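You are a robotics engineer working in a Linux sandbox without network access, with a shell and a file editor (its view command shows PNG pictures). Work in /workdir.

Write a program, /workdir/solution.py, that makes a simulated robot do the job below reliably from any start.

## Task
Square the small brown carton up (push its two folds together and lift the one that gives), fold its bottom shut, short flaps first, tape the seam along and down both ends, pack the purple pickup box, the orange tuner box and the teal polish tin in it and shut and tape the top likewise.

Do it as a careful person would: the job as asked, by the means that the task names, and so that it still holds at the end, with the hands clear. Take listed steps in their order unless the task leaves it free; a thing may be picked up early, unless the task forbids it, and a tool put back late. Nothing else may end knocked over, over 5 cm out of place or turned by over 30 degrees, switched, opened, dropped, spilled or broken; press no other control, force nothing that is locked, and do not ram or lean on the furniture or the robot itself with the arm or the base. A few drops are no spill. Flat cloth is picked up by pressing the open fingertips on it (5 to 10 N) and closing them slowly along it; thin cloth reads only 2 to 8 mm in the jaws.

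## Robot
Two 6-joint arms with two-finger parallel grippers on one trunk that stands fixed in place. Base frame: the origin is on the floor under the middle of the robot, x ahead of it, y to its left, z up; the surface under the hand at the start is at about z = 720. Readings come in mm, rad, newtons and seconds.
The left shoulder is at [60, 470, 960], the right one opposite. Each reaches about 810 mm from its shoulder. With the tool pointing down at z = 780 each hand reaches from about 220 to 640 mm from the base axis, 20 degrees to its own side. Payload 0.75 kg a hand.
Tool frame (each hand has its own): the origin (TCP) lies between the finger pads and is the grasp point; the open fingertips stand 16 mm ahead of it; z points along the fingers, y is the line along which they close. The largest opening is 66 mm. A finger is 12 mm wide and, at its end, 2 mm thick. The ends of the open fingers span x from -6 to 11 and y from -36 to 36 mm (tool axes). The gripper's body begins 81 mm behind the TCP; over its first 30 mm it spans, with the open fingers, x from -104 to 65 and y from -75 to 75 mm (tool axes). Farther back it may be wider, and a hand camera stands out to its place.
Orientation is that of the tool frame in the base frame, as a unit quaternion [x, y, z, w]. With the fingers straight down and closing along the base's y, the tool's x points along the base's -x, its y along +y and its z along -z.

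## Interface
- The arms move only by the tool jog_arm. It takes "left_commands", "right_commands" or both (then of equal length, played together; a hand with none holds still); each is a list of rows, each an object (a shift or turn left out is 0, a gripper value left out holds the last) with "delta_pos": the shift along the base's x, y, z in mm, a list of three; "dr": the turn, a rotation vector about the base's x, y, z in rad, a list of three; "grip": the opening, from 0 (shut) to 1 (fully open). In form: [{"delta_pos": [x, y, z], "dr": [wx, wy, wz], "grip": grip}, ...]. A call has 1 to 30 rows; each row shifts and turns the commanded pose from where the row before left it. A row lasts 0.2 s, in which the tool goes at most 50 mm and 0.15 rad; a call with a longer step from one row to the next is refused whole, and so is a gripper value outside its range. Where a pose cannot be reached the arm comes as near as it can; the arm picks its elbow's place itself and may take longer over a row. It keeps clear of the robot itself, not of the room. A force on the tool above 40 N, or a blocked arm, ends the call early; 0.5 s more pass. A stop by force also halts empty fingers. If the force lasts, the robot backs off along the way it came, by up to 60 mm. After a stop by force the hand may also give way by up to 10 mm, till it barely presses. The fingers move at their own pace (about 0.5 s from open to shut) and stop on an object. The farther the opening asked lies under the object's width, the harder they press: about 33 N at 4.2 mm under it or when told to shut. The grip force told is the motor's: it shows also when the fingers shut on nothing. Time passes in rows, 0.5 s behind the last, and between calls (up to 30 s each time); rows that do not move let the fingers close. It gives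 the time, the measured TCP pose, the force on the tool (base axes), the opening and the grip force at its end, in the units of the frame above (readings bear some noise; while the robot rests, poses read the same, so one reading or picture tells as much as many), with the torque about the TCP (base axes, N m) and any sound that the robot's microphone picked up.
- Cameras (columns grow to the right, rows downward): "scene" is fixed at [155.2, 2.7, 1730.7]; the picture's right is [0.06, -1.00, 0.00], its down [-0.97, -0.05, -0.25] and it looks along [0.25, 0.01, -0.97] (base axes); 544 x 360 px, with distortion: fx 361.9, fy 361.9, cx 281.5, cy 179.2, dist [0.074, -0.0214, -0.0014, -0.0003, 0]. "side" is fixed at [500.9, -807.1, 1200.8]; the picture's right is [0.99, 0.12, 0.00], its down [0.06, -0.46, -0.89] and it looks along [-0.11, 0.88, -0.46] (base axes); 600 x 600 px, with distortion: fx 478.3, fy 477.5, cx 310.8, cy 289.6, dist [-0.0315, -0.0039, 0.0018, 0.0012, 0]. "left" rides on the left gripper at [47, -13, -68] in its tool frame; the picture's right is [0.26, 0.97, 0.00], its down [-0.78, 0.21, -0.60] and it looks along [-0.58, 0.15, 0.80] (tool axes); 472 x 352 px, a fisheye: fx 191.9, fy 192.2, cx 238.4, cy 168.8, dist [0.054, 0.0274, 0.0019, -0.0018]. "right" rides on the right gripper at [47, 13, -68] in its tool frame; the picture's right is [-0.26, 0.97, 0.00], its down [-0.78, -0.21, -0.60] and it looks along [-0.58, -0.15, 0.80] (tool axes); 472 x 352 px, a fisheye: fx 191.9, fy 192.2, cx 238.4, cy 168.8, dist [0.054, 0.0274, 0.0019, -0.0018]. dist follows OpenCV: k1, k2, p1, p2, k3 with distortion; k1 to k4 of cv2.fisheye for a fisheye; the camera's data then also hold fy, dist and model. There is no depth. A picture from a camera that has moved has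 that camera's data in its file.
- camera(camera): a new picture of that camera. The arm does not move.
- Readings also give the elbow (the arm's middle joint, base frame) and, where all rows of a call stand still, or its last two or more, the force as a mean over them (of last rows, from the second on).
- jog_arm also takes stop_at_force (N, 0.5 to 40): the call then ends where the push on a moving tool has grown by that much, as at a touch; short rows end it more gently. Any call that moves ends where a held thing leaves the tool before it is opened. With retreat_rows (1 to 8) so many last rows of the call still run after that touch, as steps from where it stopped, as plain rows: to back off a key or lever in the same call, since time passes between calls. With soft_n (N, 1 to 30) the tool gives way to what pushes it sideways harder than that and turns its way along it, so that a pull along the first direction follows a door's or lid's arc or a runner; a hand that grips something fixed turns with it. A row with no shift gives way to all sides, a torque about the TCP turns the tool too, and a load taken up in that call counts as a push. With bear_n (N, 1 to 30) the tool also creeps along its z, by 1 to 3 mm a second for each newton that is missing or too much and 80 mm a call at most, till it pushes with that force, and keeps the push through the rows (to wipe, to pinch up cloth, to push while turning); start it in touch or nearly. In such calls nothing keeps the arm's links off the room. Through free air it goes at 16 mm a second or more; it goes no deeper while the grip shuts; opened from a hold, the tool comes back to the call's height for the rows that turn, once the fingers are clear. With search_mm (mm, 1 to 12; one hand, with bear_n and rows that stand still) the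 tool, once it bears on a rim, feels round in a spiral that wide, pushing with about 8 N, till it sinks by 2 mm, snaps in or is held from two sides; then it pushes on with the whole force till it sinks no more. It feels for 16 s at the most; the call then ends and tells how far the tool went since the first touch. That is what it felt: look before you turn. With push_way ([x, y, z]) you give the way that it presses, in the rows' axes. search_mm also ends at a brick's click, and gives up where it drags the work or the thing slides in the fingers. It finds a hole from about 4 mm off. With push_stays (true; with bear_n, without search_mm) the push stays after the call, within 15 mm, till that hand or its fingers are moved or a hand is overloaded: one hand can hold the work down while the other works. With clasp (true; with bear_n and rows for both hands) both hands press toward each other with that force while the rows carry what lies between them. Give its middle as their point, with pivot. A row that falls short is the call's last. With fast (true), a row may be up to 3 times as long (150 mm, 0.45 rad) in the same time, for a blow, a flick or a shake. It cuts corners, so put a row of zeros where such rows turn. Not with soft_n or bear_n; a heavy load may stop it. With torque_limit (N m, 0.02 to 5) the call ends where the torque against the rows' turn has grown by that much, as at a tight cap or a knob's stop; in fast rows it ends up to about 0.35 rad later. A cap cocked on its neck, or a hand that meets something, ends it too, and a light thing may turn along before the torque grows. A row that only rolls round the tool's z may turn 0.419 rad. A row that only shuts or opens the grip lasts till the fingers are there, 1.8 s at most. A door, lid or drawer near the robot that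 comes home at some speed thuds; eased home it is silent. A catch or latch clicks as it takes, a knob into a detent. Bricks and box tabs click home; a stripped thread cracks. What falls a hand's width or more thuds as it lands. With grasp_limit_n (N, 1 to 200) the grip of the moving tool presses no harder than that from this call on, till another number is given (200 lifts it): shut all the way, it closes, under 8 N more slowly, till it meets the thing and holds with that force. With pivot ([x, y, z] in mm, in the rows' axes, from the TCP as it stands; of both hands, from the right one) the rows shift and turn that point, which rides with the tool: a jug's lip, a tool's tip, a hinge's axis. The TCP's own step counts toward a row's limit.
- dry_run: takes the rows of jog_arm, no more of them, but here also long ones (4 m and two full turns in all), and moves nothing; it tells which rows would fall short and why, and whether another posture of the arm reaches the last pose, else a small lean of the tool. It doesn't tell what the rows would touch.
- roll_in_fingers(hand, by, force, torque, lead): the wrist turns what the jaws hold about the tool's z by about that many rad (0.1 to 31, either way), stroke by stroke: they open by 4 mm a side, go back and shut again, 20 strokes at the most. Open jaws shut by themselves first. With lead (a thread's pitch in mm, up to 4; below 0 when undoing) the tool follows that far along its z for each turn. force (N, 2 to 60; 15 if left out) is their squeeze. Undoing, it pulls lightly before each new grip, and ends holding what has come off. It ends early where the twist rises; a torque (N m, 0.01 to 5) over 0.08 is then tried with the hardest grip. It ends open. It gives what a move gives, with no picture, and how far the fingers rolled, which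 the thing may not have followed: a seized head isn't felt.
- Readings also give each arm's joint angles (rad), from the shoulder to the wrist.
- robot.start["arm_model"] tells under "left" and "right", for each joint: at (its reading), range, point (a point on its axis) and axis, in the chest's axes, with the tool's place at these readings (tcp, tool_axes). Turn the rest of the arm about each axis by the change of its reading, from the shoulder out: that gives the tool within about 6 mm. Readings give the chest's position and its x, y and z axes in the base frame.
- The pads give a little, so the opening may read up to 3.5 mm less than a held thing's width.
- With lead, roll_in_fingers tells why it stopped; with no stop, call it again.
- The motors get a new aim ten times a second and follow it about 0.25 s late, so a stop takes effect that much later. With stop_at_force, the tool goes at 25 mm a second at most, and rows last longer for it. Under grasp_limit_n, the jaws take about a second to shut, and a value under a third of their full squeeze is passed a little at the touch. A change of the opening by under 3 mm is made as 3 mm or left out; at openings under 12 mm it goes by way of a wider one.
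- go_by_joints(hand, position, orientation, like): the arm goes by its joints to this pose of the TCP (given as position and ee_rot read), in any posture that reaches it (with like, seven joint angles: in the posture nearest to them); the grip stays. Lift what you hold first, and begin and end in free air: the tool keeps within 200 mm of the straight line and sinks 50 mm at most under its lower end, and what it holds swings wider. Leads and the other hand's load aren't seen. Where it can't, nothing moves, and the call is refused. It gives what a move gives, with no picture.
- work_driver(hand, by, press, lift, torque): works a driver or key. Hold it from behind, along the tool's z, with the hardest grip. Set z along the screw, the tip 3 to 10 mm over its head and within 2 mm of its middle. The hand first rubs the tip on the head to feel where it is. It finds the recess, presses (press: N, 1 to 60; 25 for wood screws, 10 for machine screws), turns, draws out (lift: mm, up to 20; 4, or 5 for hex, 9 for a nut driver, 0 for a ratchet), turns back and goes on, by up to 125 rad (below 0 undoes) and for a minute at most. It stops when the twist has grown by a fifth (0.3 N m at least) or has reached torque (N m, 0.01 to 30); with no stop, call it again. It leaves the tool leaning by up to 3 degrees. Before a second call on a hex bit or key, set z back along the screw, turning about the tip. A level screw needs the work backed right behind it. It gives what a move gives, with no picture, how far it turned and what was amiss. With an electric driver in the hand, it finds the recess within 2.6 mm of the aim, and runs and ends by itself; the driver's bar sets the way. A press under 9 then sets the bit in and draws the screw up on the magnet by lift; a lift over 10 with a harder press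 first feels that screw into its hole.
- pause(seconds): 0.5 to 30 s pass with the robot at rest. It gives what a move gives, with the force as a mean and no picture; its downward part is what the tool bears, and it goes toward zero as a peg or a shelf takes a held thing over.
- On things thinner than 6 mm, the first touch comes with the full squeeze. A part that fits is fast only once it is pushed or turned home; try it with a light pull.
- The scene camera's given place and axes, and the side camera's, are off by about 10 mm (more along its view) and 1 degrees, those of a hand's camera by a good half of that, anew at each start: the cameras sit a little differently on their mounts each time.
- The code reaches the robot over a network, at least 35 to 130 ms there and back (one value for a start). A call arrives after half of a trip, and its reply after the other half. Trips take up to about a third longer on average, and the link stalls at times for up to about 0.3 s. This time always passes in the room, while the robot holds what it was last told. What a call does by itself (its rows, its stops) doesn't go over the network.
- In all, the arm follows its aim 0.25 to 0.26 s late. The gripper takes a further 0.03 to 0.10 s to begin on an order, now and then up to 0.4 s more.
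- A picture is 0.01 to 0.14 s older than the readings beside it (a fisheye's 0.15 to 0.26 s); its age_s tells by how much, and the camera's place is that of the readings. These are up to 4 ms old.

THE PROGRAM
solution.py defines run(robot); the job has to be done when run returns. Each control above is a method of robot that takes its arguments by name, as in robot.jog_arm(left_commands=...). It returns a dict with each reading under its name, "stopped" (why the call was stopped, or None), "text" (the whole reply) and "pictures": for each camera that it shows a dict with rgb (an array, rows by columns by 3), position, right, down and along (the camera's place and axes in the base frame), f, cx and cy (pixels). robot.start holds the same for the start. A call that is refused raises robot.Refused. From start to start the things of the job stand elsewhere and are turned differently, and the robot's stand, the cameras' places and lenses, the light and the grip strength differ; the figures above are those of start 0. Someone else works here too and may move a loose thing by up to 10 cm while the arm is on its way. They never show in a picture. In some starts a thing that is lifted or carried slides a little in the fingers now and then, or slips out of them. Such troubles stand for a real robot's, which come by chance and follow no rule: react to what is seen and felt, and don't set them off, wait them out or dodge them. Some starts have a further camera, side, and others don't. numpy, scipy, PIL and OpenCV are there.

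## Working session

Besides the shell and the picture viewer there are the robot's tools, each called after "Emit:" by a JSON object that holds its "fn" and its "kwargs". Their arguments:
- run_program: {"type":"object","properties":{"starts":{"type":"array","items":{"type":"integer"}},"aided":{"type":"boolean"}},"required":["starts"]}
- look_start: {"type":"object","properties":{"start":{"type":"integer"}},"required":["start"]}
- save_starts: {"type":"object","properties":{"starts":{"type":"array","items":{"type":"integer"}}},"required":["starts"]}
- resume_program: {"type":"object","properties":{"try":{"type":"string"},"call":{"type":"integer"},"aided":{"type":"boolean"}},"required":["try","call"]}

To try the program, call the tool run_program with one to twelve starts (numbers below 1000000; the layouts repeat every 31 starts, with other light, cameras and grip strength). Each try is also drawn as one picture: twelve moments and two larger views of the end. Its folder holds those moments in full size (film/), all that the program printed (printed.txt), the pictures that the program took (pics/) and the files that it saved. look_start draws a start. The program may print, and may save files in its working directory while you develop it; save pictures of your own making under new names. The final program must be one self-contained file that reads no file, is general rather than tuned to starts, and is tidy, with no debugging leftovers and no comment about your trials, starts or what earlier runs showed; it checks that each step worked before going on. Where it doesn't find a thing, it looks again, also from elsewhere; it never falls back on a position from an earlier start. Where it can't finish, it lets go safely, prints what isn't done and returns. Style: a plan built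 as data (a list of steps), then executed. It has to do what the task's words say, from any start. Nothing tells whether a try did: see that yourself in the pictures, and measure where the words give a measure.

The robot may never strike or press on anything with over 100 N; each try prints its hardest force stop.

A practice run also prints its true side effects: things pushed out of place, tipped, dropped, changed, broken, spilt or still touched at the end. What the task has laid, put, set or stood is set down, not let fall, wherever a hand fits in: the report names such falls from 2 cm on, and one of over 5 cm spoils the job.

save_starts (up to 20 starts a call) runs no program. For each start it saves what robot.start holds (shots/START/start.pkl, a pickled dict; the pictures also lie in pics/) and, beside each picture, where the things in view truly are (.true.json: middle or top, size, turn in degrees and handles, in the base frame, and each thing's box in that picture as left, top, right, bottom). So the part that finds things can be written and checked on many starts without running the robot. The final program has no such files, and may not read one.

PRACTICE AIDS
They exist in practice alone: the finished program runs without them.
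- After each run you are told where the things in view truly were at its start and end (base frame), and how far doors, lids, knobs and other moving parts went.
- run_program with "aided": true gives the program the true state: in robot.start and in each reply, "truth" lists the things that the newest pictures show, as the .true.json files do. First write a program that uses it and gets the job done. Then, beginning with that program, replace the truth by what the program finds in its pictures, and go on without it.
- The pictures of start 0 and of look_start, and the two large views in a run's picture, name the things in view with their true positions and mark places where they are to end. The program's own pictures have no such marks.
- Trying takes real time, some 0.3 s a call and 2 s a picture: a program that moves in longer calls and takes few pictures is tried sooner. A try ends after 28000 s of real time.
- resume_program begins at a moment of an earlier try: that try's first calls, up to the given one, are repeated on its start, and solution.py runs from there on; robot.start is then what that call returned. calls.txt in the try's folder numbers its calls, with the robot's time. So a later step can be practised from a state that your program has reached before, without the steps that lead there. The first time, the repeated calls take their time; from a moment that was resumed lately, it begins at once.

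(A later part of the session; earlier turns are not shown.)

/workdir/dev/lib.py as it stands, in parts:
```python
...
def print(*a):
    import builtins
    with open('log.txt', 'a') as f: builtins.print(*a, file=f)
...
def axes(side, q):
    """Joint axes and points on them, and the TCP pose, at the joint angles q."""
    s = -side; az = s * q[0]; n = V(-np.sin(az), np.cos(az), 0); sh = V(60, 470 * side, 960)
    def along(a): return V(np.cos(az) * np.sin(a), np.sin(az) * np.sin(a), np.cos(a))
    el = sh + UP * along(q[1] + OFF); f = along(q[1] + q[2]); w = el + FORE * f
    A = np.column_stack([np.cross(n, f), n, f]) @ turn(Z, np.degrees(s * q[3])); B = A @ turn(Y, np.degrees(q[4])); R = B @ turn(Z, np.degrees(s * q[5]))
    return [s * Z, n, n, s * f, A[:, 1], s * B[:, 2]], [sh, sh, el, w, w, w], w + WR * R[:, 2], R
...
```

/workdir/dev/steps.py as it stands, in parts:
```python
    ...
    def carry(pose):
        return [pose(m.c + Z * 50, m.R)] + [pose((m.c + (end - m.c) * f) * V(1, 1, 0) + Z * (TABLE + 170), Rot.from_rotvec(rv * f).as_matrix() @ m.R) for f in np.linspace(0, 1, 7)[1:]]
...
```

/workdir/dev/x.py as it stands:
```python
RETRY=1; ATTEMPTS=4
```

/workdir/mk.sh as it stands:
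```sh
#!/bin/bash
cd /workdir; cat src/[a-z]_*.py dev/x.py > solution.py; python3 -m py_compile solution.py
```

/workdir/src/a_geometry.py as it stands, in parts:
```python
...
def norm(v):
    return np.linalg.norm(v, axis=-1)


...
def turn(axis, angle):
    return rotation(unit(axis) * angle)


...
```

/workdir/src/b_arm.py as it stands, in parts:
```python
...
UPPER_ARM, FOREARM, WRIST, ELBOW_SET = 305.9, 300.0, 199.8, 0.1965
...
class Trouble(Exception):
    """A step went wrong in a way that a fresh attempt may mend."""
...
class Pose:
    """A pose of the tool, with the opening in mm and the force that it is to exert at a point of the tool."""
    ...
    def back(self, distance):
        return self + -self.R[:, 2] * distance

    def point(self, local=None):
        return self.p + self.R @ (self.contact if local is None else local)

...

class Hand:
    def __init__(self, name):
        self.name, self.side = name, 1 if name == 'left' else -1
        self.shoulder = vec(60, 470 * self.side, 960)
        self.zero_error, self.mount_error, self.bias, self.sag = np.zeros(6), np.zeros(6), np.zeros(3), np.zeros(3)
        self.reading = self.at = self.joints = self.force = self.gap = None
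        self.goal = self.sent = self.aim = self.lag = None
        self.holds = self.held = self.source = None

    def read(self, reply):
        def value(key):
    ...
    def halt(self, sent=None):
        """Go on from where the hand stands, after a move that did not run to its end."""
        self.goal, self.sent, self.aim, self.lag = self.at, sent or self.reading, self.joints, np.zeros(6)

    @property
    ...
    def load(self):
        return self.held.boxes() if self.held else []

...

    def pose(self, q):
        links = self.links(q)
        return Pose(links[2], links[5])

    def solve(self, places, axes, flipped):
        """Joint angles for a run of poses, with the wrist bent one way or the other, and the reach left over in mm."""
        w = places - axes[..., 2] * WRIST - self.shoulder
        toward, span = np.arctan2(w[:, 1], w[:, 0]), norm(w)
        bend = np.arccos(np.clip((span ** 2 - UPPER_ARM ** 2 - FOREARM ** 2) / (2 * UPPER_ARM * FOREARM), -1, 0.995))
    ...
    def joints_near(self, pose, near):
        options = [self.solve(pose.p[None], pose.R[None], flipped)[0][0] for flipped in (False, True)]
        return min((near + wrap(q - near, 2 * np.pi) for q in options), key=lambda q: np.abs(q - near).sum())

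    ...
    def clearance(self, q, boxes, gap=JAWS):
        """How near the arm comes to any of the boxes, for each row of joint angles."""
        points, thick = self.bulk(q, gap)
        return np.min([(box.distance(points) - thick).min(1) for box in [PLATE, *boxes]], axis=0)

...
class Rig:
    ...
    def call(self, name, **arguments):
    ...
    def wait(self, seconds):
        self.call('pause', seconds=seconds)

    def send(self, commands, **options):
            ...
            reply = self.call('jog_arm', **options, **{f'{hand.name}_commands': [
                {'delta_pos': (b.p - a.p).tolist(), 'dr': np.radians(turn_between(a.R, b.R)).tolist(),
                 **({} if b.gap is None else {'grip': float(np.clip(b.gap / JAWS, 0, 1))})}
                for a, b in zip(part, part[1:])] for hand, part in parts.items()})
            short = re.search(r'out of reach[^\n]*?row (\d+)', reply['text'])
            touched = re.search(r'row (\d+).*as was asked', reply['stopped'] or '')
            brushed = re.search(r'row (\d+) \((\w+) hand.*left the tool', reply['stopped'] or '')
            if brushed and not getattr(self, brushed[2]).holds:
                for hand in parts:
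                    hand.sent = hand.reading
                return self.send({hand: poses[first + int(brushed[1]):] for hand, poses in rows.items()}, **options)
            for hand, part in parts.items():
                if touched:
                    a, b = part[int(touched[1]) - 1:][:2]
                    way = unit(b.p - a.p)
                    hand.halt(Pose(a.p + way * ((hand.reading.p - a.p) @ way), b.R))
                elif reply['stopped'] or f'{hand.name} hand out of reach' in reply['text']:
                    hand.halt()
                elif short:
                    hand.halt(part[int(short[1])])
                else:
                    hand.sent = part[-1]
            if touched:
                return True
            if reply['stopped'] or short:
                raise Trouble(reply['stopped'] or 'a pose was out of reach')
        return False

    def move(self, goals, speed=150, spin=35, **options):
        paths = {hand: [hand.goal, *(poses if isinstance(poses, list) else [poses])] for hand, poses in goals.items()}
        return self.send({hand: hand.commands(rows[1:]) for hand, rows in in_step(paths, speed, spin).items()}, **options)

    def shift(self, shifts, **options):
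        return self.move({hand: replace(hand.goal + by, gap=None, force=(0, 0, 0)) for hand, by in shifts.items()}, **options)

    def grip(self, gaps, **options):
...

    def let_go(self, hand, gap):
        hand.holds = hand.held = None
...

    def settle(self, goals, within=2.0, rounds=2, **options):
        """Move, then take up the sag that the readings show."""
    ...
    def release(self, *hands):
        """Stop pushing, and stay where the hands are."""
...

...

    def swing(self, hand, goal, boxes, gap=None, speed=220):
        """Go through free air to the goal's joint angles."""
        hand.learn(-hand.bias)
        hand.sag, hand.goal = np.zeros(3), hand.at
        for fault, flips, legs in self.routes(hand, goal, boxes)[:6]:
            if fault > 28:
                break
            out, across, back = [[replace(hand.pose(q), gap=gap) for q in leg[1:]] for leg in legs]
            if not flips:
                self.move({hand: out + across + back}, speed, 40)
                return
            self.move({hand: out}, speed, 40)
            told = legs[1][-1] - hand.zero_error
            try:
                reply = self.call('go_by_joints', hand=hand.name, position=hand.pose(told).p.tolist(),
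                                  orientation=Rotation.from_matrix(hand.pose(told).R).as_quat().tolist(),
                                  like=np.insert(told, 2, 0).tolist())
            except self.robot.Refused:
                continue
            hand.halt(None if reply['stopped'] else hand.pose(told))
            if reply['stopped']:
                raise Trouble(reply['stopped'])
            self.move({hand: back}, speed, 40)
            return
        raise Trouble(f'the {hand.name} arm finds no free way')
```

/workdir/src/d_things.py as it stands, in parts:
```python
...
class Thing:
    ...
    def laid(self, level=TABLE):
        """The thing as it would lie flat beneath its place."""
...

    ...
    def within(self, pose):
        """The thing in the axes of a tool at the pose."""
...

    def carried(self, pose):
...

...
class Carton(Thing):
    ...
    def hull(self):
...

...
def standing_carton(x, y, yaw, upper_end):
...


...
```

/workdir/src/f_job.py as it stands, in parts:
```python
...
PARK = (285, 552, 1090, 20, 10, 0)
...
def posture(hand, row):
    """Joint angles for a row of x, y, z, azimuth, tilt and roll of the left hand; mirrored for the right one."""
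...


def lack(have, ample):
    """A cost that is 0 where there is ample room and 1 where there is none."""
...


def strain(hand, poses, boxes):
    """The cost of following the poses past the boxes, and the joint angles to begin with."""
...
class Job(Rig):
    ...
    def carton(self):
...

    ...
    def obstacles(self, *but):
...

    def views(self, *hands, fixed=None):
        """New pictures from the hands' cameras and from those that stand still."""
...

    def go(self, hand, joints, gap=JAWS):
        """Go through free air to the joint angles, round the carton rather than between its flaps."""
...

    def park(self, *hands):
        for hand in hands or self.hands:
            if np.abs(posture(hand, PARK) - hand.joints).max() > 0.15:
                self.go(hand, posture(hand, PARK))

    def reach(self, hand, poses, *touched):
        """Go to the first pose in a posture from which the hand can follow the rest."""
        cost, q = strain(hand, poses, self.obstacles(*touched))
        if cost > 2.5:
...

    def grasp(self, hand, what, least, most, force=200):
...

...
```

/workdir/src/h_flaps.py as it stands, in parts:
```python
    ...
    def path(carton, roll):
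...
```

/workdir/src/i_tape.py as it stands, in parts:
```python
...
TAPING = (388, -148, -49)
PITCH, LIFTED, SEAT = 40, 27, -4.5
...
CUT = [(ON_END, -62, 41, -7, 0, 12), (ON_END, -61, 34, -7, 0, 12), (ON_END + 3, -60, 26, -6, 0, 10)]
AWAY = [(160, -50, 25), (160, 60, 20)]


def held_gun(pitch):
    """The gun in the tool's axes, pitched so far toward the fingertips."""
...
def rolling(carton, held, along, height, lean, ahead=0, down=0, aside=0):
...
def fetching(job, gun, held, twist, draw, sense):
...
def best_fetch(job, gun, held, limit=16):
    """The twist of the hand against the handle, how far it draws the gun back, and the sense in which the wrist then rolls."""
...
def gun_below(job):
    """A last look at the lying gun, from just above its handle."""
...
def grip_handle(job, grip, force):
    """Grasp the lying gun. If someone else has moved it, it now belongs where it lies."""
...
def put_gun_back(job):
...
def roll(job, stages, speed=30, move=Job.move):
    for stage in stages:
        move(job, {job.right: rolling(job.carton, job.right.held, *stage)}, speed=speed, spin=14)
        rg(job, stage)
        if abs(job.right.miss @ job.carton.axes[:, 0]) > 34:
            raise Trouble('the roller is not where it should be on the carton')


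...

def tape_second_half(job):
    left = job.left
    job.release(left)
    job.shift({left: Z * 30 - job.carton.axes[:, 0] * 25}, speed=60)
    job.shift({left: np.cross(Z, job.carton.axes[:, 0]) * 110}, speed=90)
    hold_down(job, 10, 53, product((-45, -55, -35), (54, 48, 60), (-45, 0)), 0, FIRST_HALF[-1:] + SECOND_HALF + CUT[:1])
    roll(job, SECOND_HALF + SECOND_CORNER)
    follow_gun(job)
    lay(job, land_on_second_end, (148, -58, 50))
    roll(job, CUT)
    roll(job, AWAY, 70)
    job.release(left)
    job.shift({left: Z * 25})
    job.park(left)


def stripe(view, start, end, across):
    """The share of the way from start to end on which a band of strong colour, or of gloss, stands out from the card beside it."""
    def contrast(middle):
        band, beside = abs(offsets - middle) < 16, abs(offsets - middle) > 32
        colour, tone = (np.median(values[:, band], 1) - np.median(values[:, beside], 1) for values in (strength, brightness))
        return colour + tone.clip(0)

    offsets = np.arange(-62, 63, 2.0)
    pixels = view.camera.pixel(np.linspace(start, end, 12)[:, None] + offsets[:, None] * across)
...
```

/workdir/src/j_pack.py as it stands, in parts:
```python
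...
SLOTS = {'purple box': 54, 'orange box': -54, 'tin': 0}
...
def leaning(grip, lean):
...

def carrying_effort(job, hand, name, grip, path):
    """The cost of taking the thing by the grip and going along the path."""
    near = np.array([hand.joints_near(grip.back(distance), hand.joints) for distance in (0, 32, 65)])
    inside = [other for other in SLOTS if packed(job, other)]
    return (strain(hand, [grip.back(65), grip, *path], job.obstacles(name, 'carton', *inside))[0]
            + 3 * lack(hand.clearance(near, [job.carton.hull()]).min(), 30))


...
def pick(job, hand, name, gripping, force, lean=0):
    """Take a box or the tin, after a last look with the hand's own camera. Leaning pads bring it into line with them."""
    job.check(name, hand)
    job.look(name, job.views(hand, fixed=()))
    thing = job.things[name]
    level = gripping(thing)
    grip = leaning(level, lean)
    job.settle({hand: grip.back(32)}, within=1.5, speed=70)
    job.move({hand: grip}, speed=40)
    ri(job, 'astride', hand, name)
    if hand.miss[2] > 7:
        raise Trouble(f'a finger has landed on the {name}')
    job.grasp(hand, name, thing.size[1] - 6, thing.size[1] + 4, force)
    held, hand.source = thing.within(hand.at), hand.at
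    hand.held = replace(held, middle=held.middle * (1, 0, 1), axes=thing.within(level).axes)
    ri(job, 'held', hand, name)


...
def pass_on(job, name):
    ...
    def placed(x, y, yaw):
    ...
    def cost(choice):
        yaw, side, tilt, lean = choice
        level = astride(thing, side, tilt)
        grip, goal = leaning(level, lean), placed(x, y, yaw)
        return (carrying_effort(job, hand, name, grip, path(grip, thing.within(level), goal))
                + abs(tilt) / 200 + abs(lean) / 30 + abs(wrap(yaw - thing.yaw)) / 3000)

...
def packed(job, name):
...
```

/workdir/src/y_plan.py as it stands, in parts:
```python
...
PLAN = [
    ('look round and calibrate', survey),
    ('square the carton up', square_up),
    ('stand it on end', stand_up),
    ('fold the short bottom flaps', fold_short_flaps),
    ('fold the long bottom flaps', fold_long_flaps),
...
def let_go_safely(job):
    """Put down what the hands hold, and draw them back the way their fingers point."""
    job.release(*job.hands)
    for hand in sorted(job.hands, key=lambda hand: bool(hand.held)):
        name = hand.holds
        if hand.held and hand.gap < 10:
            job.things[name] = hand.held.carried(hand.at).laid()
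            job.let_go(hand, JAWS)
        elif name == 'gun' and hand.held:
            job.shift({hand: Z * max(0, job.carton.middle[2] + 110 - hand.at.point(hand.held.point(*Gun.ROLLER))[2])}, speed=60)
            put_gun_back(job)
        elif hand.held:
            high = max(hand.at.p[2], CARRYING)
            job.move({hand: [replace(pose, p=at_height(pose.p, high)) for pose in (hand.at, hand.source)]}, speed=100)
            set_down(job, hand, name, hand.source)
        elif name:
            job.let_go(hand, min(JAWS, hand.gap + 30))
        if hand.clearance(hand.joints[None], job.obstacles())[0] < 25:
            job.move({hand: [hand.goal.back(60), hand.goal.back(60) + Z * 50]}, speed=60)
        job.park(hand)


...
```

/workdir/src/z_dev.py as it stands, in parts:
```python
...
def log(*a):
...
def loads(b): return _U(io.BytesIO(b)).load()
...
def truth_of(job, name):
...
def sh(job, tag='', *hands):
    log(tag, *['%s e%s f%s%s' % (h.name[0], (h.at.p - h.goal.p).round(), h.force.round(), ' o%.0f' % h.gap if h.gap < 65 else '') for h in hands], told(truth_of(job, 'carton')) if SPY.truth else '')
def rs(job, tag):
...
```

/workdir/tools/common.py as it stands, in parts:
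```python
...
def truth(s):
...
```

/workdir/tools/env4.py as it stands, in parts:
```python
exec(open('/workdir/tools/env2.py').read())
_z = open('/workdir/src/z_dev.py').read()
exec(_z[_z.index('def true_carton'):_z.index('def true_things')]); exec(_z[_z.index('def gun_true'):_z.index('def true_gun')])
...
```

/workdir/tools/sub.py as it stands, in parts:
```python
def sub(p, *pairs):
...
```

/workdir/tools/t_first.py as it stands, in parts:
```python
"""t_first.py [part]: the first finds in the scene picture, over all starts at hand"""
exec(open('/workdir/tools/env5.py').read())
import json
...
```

View /workdir/view/m.png

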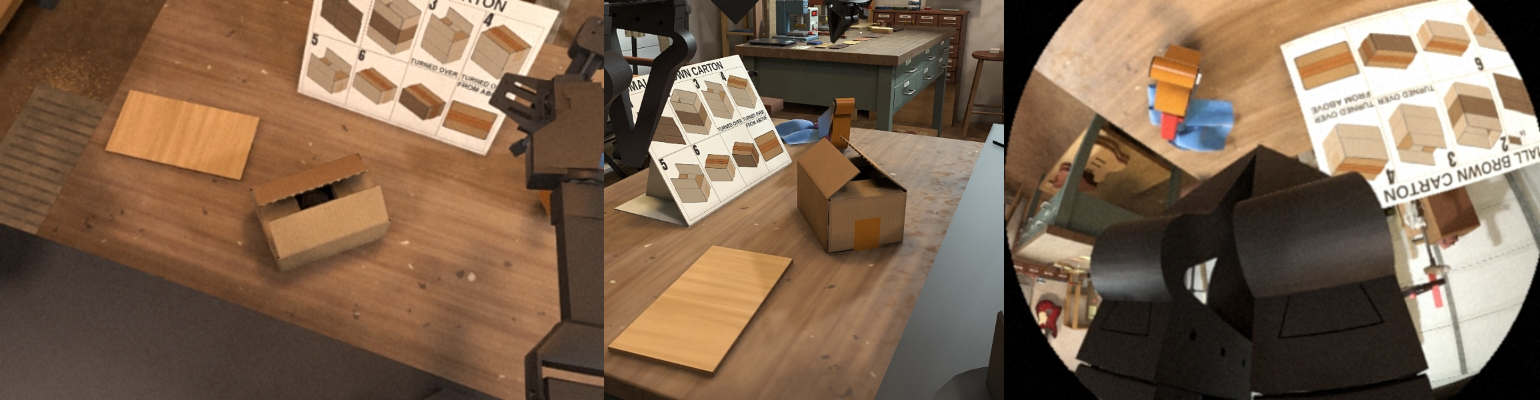

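```bash
cd /workdir; cat > /tmp/a.py <<'E'
exec(open('/workdir/tools/env5.py').read())
for d,a,b in (('084_start70',520,640),('084_start72',590,700),('084_start77',440,640),('084_start68',20,940)):
  print(d)
  for f in sorted(_g.glob('/workdir/runs/%s/s*_scene.pkl'%d))[::1 if b-a<300 else 3]:
    n=int(f.split('/')[-1][1:5])
    if not a<n<b: continue
    p,t,hs=pickle.load(open(f,'rb')); H=loads(hs)
    if all(np.abs(posture(h,PARK)-h.joints).max()<0.3 for h in H): print(n,*[str((h.reading.p-h.sent.p).round().astype(int)).replace('  ',' ') for h in H], end='; ')
  print()
E
python3 /tmp/a.py
```

```text
084_start70
541 [ 5 -2 4] [-1 -1 -7]; 545 [ 5 -2 4] [-1 -1 -7]; 570 [ 3 -2 2] [ 2 3 10]; 573 [ 3 -2 2] [ 2 3 10]; 577 [ 3 -2 2] [ 1 3 10]; 607 [ 3 -3 3] [ 2 2 10]; 609 [ 3 -3 3] [ 2 2 10]; 611 [ 3 -3 3] [ 2 3 10]; 615 [ 3 -3 3] [ 1 3 10]; 
084_start72
607 [ 0 -5 6] [-1 0 -6]; 609 [ 0 -5 6] [-1 0 -6]; 611 [ 0 -5 6] [-2 0 -6]; 615 [ 0 -5 6] [-2 0 -7]; 639 [ 7 -1 4] [-2 1 -7]; 642 [ 7 -1 4] [-2 1 -7]; 646 [ 6 -1 4] [-2 1 -7]; 672 [ 5 -2 3] [-3 1 -8]; 676 [ 5 -2 3] [-3 1 -8]; 
084_start77
455 [ 3 -3 6] [ 0 2 -9]; 458 [ 3 -3 6] [ 0 1 -8]; 462 [ 3 -3 6] [ 0 1 -7]; 484 [4 0 7] [ 0 0 -4]; 487 [3 0 7] [ 0 0 -4]; 491 [3 0 7] [ 0 0 -4]; 518 [ 4 -3 6] [ 0 0 -3]; 522 [ 4 -3 6] [ 0 0 -3]; 545 [ 3 -3 4] [-1 0 -1]; 548 [ 3 -3 4] [-1 0 -2]; 552 [ 2 -3 4] [-1 1 -2]; 583 [ 3 -1 3] [ 4 6 14]; 586 [ 3 -1 3] [ 3 6 14]; 590 [ 3 -1 3] [ 3 6 13]; 624 [2 0 3] [ 5 6 14]; 
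084_start68
54 [ 2 -1 2] [2 3 4]; 99 [ 4 -5 4] [1 1 5]; 169 [ 5 -5 8] [ 0 0 -8]; 216 [ 5 -5 8] [ 3 -1 -3]; 238 [ 6 -4 8] [ 0 0 -3]; 406 [ 6 -4 6] [-1 2 -4]; 482 [ 7 -6 7] [ 0 1 -9]; 555 [ 7 -5 4] [ 2 2 -5]; 584 [ 9 -8 6] [ 0 2 -6]; 622 [ 7 -8 5] [ 2 4 -5]; 630 [ 7 -8 5] [ 1 4 -6]; 658 [ 9 -11  5] [ 0 4 -6]; 687 [ 8 -11  4] [6 6 5]; 703 [ 10 -13  3] [2 5 3]; 727 [ 10 -10  4] [3 5 6]; 766 [ 0 0 -6] [ 2 0 -3]; 790 [ 0 1 -3] [ 2 0 -2]; 921 [ 0 2 -6] [-5 -1 -3]; 
```

```bash
cd /workdir; python3 - <<'E'
exec(open('/workdir/tools/sub.py').read())
sub('b_arm.py',
("""        self.goal = self.sent = self.aim = self.lag = None
""","""        self.goal = self.sent = self.aim = self.lag = self.adrift = None
"""),
("""        \"\"\"Go on from where the hand stands, after a move that did not run to its end.\"\"\"
        self.goal, self.sent, self.aim, self.lag = self.at, sent or self.reading, self.joints, np.zeros(6)
""","""        \"\"\"Go on from where the hand stands, after a move that did not run to its end and left its command in doubt.\"\"\"
        self.goal, self.sent, self.aim, self.lag, self.adrift = self.at, sent or self.reading, self.joints, np.zeros(6), True
"""),
("""    def pose(self, q):
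        links = self.links(q)
        return Pose(links[2], links[5])
""","""    def pose(self, q):
        links = self.links(q)
        return Pose(links[2], links[5])

    def span(self, pose):
        \"\"\"How far the wrist is from the shoulder. Near its full stretch of 606 mm the arm grows slack.\"\"\"
        return norm(pose.back(WRIST).p - self.shoulder)
"""),
("""                for hand in parts:
                    hand.sent = hand.reading
""","""                for hand in parts:
                    hand.sent, hand.adrift = hand.reading, True
"""),
("""            if reply['stopped'] or short:
                raise""","""            if reply['stopped']:
                for hand in self.hands:
                    hand.halt()
            if reply['stopped'] or short:
                raise"""),
("""                elif reply['stopped'] or f'{hand.name} hand out of reach' in reply['text']:""","""                elif f'{hand.name} hand out of reach' in reply['text']:"""),
("""            told = legs[1][-1] - hand.zero_error
            try:
                reply = self.call('go_by_joints', hand=hand.name, position=hand.pose(told).p.tolist(),
                                  orientation=Rotation.from_matrix(hand.pose(told).R).as_quat().tolist(),
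                                  like=np.insert(told, 2, 0).tolist())
            except self.robot.Refused:
                continue
            hand.halt(None if reply['stopped'] else hand.pose(told))
            if reply['stopped']:
                raise Trouble(reply['stopped'])
            self.move({hand: back}, speed, 40)
            return
""","""            if self.by_joints(hand, legs[1][-1]):
                self.move({hand: back}, speed, 40)
                return
"""),
("""    def swing(self, hand, goal""","""    def by_joints(self, hand, joints):
        \"\"\"Leave the way to the robot, after which the commanded pose is known exactly. False if it finds none.\"\"\"
        told = joints - hand.zero_error
        pose = hand.pose(told)
        try:
            reply = self.call('go_by_joints', hand=hand.name, position=pose.p.tolist(),
                              orientation=Rotation.from_matrix(pose.R).as_quat().tolist(), like=np.insert(told, 2, 0).tolist())
        except self.robot.Refused:
            return False
        hand.halt(None if reply['stopped'] else pose)
        if reply['stopped']:
            raise Trouble(reply['stopped'])
        hand.adrift = False
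        return True

    def swing(self, hand, goal"""),
("class Hand:\n","class Hand:\n    adrift = True  # dev\n"))
sub('f_job.py',("""                self.go(hand, posture(hand, PARK))

""","""                self.go(hand, posture(hand, PARK))
            if hand.adrift:
                self.by_joints(hand, posture(hand, PARK))

"""))
sub('j_pack.py',("""def carrying_effort(job, hand, name, grip, path):
    \"\"\"The cost of taking the thing by the grip and going along the path.\"\"\"
    near = np.array([hand.joints_near(grip.back(distance), hand.joints) for distance in (0, 32, 65)])
    inside = [other for other in SLOTS if packed(job, other)]
    return (strain(hand, [grip.back(65), grip, *path], job.obstacles(name, 'carton', *inside))[0]
            + 3 * lack(hand.clearance(near, [job.carton.hull()]).min(), 30))
""","""def beside_carton(job, hand, grip):
    \"\"\"The cost of coming to a grip near the carton, or near the end of the arm's reach.\"\"\"
    near = np.array([hand.joints_near(grip.back(distance), hand.joints) for distance in (0, 32, 65)])
    return 3 * lack(hand.clearance(near, [job.carton.hull()]).min(), 30) + 2 * lack(585 - hand.span(grip), 50)


def carrying_effort(job, hand, name, grip, path):
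    \"\"\"The cost of taking the thing by the grip and going along the path.\"\"\"
    inside = [other for other in SLOTS if packed(job, other)]
    return strain(hand, [grip.back(65), grip, *path], job.obstacles(name, 'carton', *inside))[0] + beside_carton(job, hand, grip)
"""),
("""        grip, goal = leaning(level, lean), placed(x, y, yaw)
        return (carrying_effort(job, hand, name, grip, path(grip, thing.within(level), goal))
""","""        grip = leaning(level, lean)
        way = path(grip, thing.within(level), placed(x, y, yaw))
        return (carrying_effort(job, hand, name, grip, way) + beside_carton(job, hand, way[-1])
"""))
sub('i_tape.py',("""    for stage in stages:
        move(job, {job.right: rolling(job.carton, job.right.held, *stage)}, speed=speed, spin=14)
        rg(job, stage)
        if abs(job.right.miss @ job.carton.axes[:, 0]) > 34:""","""    \"\"\"Take the roller through the stages, with the gun leaning a little less where the arm would be stretched straight.\"\"\"
    hand = job.right
    for along, height, lean, *push in stages:
        poses = [rolling(job.carton, hand.held, along, height, lean - less, *push) for less in range(6)]
        move(job, {hand: next((pose for pose in poses if hand.span(pose) < 586), poses[-1])}, speed=speed, spin=14)
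        rg(job, (along, height, lean, *push))
        if abs(hand.miss @ job.carton.axes[:, 0]) > 34:"""),
("""    roll(job, CUT)
    roll(job, AWAY, 70)
    job.release(left)
    job.shift({left: Z * 25})
    job.park(left)
""","""    roll(job, CUT)


def lift_off(job):
    \"\"\"Take the gun out and up from wherever it is at the carton, and only then the hand that holds the carton.\"\"\"
    left, right = job.hands
    along, aside, height = (right.at.point(right.held.point(*Gun.ROLLER)) - job.carton.middle) @ turn(Z, job.carton.yaw + 180)
    if abs(along) < 175 and abs(aside) < 70 and height < LONG_HINGE + 50:
        out, lean = (along, np.interp(along, (-12, 100), (0, 45))) if abs(along) < 100 else (160, 45) if along > 0 else (-150, -15)
        lean = min(lean, np.degrees(np.arcsin(right.at.R[:, :] @ right.held.axes[:, 0] @ job.carton.axes[:, 0])))
        roll(job, [(out, height - LONG_HINGE + 6, lean), (out, 60, min(lean, 20))], 70)
    job.release(left)
    job.shift({left: Z * 25})
    job.park(left)
"""),
("AWAY = [(160, -50, 25), (160, 60, 20)]\n",""),
("""    tape_second_half(job)
    put_gun_back(job)""","""    tape_second_half(job)
    lift_off(job)
    put_gun_back(job)"""))
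E
grep -n "def shift" -A2 src/b_arm.py; grep -n "def with_gun_aside" -B1 -A22 src/*.py; grep -n "^def bring" -A42 src/g_square.py src/h_flaps.py | cut -d- -f3- 
```

```text
273:    def shift(self, shifts, **options):
274-        return self.move({hand: replace(hand.goal + by, gap=None, force=(0, 0, 0)) for hand, by in shifts.items()}, **options)
275-
src/g_square.py-84-
src/g_square.py:85:def with_gun_aside(job, best_place):
src/g_square.py-86-    """The least cost of a piece of work and its place, after sliding the gun aside if it is in the way."""
src/g_square.py-87-    roomier, aside, best = copy(job), job.gun_home.moved([0, -95, 0]), best_place(job)
src/g_square.py-88-    roomier.things = {**job.things, 'gun': aside}
src/g_square.py-89-    if best[0] > 1 and best_place(roomier)[0] < best[0] - 0.6:
src/g_square.py-90-        slide_gun(job, aside)
src/g_square.py-91-        return best_place(job)
src/g_square.py-92-    return best
src/g_square.py-93-
src/g_square.py-94-
src/g_square.py-95-def lay_out(job):
src/g_square.py-96-    """Slide the flat carton to where both hands have room to square it up."""
src/g_square.py-97-    def placed(place, yaw):
src/g_square.py-98-        return job.carton.placed(vec(*place[:2], 0), yaw)
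src/g_square.py-99-
src/g_square.py-100-    def turning_effort(place):
src/g_square.py-101-        room = min(room_for(placed(place, yaw + needed * share), job.obstacles('carton')) for share in np.linspace(0, 1, 7))
src/g_square.py-102-        return dragging(job, placed(place, yaw), placed(place, yaw + stroke))[0] + lack(room, 20) + norm(place - here) / 400
src/g_square.py-103-
src/g_square.py-104-    def best_place(job):
src/g_square.py-105-        return minimise(lambda values: opening_effort(job, placed(values, values[2])),
src/g_square.py-106-                        range(385, 480, 30), range(-240, -90, 35), range(-100, -50, 15))
src/g_square.py-107-
src/g_square.py:235:def bring(job, *place):
    """Slide the standing carton to a place between both hands, unless it is near enough."""
    def path(carton, hand, tilt):
        stroke = np.clip(yaw - carton.yaw, -30, 30)
        stages = [carton.moved(np.r_[(x, y) - carton.middle[:2], stroke] * share) for share in (0, 0.5, 1)]
        return [cornering(carton, hand, tilt, 56) + Z * 60, cornering(carton, hand, tilt, 48), cornering(carton, hand, tilt, 3),
                *(cornering(stage, hand, tilt, 0, 4) for stage in stages), cornering(stages[-1], hand, tilt, 45)]

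    x, y, yaw = site(job, *place)
    for _ in range(5):
        if norm(job.carton.middle[:2] - (x, y)) < 14 and abs(yaw - job.carton.yaw) < 4:
            return
        tilts, start = {}, job.carton
        for hand in job.hands:
            tilts[hand] = min((52, 60, 44, 36), key=lambda tilt: round(job.effort({hand: path(start, hand, tilt)}, 'carton'), 1)
                              + max(0, 52 - tilt) / 16 * (start.upper_end == TOP))
            job.reach(hand, path(start, hand, tilts[hand]), 'carton')
        carton = job.check('carton')
        _, ready, near, *stages, back = zip(*(path(carton, hand, tilts[hand]) for hand in job.hands))
        job.settle(job.both([ready]))
        job.move(job.both([near]), speed=40)
        sh(job, 'near', *job.hands)
        job.move(job.both(stages), speed=35, spin=10)
        sh(job, 'shoved', *job.hands)
        job.release(*job.hands)
        job.move(job.both([back, [pose + Z * 60 for pose in back]]), speed=80)
        job.see('carton', carton.placed(vec(x, y, 0), carton.yaw + np.clip(yaw - carton.yaw, -30, 30)))
    raise Trouble('the carton does not slide into place')
```

```bash
cd /workdir; python3 - <<'E'
import re
exec(open('/workdir/tools/sub.py').read())
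s=open('src/i_tape.py').read()
a=s.index("    along, aside, height = (right.at.point"); b=s.index("    job.release(left)\n    job.shift({left: Z * 25})")
s=s[:a]+"""    gun, carton = right.held.carried(right.at), job.carton
    along, aside, height = (gun.point(*Gun.ROLLER) - carton.middle - Z * LONG_HINGE) @ turn(Z, carton.yaw + 180)
    if abs(along) < 175 and abs(aside) < 70 and height < 50:
        out = along if abs(along) < 100 else np.clip(along * 2, -150, 160)
        lean = np.degrees(np.arcsin(gun.axes[:, 0] @ carton.axes[:, 0]))
        roll(job, [(out, height + 6, min(lean, 45)), (out, 60, min(lean, 20))], 70)
"""+s[b:]
open('src/i_tape.py','w').write(s)
sub('y_plan.py',("""    job.release(*job.hands)
    for hand in sorted(job.hands, key=lambda hand: bool(hand.held)):""","""    job.release(job.right)
    if job.right.holds == 'gun' and job.right.held and job.right.gap > 10:
        lift_off(job)
        put_gun_back(job)
    job.release(job.left)
    for hand in sorted(job.hands, key=lambda hand: bool(hand.held)):"""),
("""        elif name == 'gun' and hand.held:
            job.shift({hand: Z * max(0, job.carton.middle[2] + 110 - hand.at.point(hand.held.point(*Gun.ROLLER))[2])}, speed=60)
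            put_gun_back(job)
""",""))
sub('z_dev.py',("""told(truth_of(job, 'carton')) if SPY.truth else '')""","""told(truth_of(job, 'carton')) if SPY.truth and 'carton' in job.things else '')"""))
E
cat > dev/drop.py <<'E'
def drop_gun(job):
    hand, held, gun = job.right, held_gun(PITCH), job.things['gun']
    job.flat = job.carton; job.things['carton'] = standing_carton(*TAPING, BOTTOM)
    twist, draw, sense = best_fetch(job, gun, held)
    job.reach(hand, sum(fetching(job, gun, held, twist, draw, sense), []), 'gun')
    twist += gun.yaw - gun_below(job).yaw
    (_, grip, *lift), carry = fetching(job, job.things['gun'], held, twist, draw, sense)
    grip_handle(job, grip, 15); hand.held = held
    job.settle({hand: lift}, speed=60, spin=15); job.grasp(hand, 'gun', 14, 30)
    k = 1 + int(abs(job.gun_home.middle[0] * 1000)) % 6
    job.move({hand: carry[:k]}, spin=30)
    job.things['gun'] = held.carried(hand.at).laid(); log('drop at', k, job.things['gun'].middle.round())
    job.let_go(hand, JAWS); job.wait(2); job.things['carton'] = job.flat; job.park()
def shoot(job):
    job.views(job.right)
    for row in ((400, 330, 1000, 50, 10, 0), (430, 500, 980, 0, 0, 0)):
        job.go(job.right, posture(job.right, row)); job.views(job.right, fixed=())
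    job.park(); t = SPY.truth['red tape gun']; log('GUN', t['centre'], t['yaw'], t['tilt'], t['foot_top_z'], t['handles'], t['n'])
PLAN[1:] = [('drop', drop_gun), ('shoot', shoot)]
E
cp dev/drop.py dev/x.py; ./mk.sh; python3 tools/undef.py | grep -v -E "unused local|SPY"
```

```text
never used: ['os', 'run']
members never used: ['persistent_id', 'persistent_load']
```

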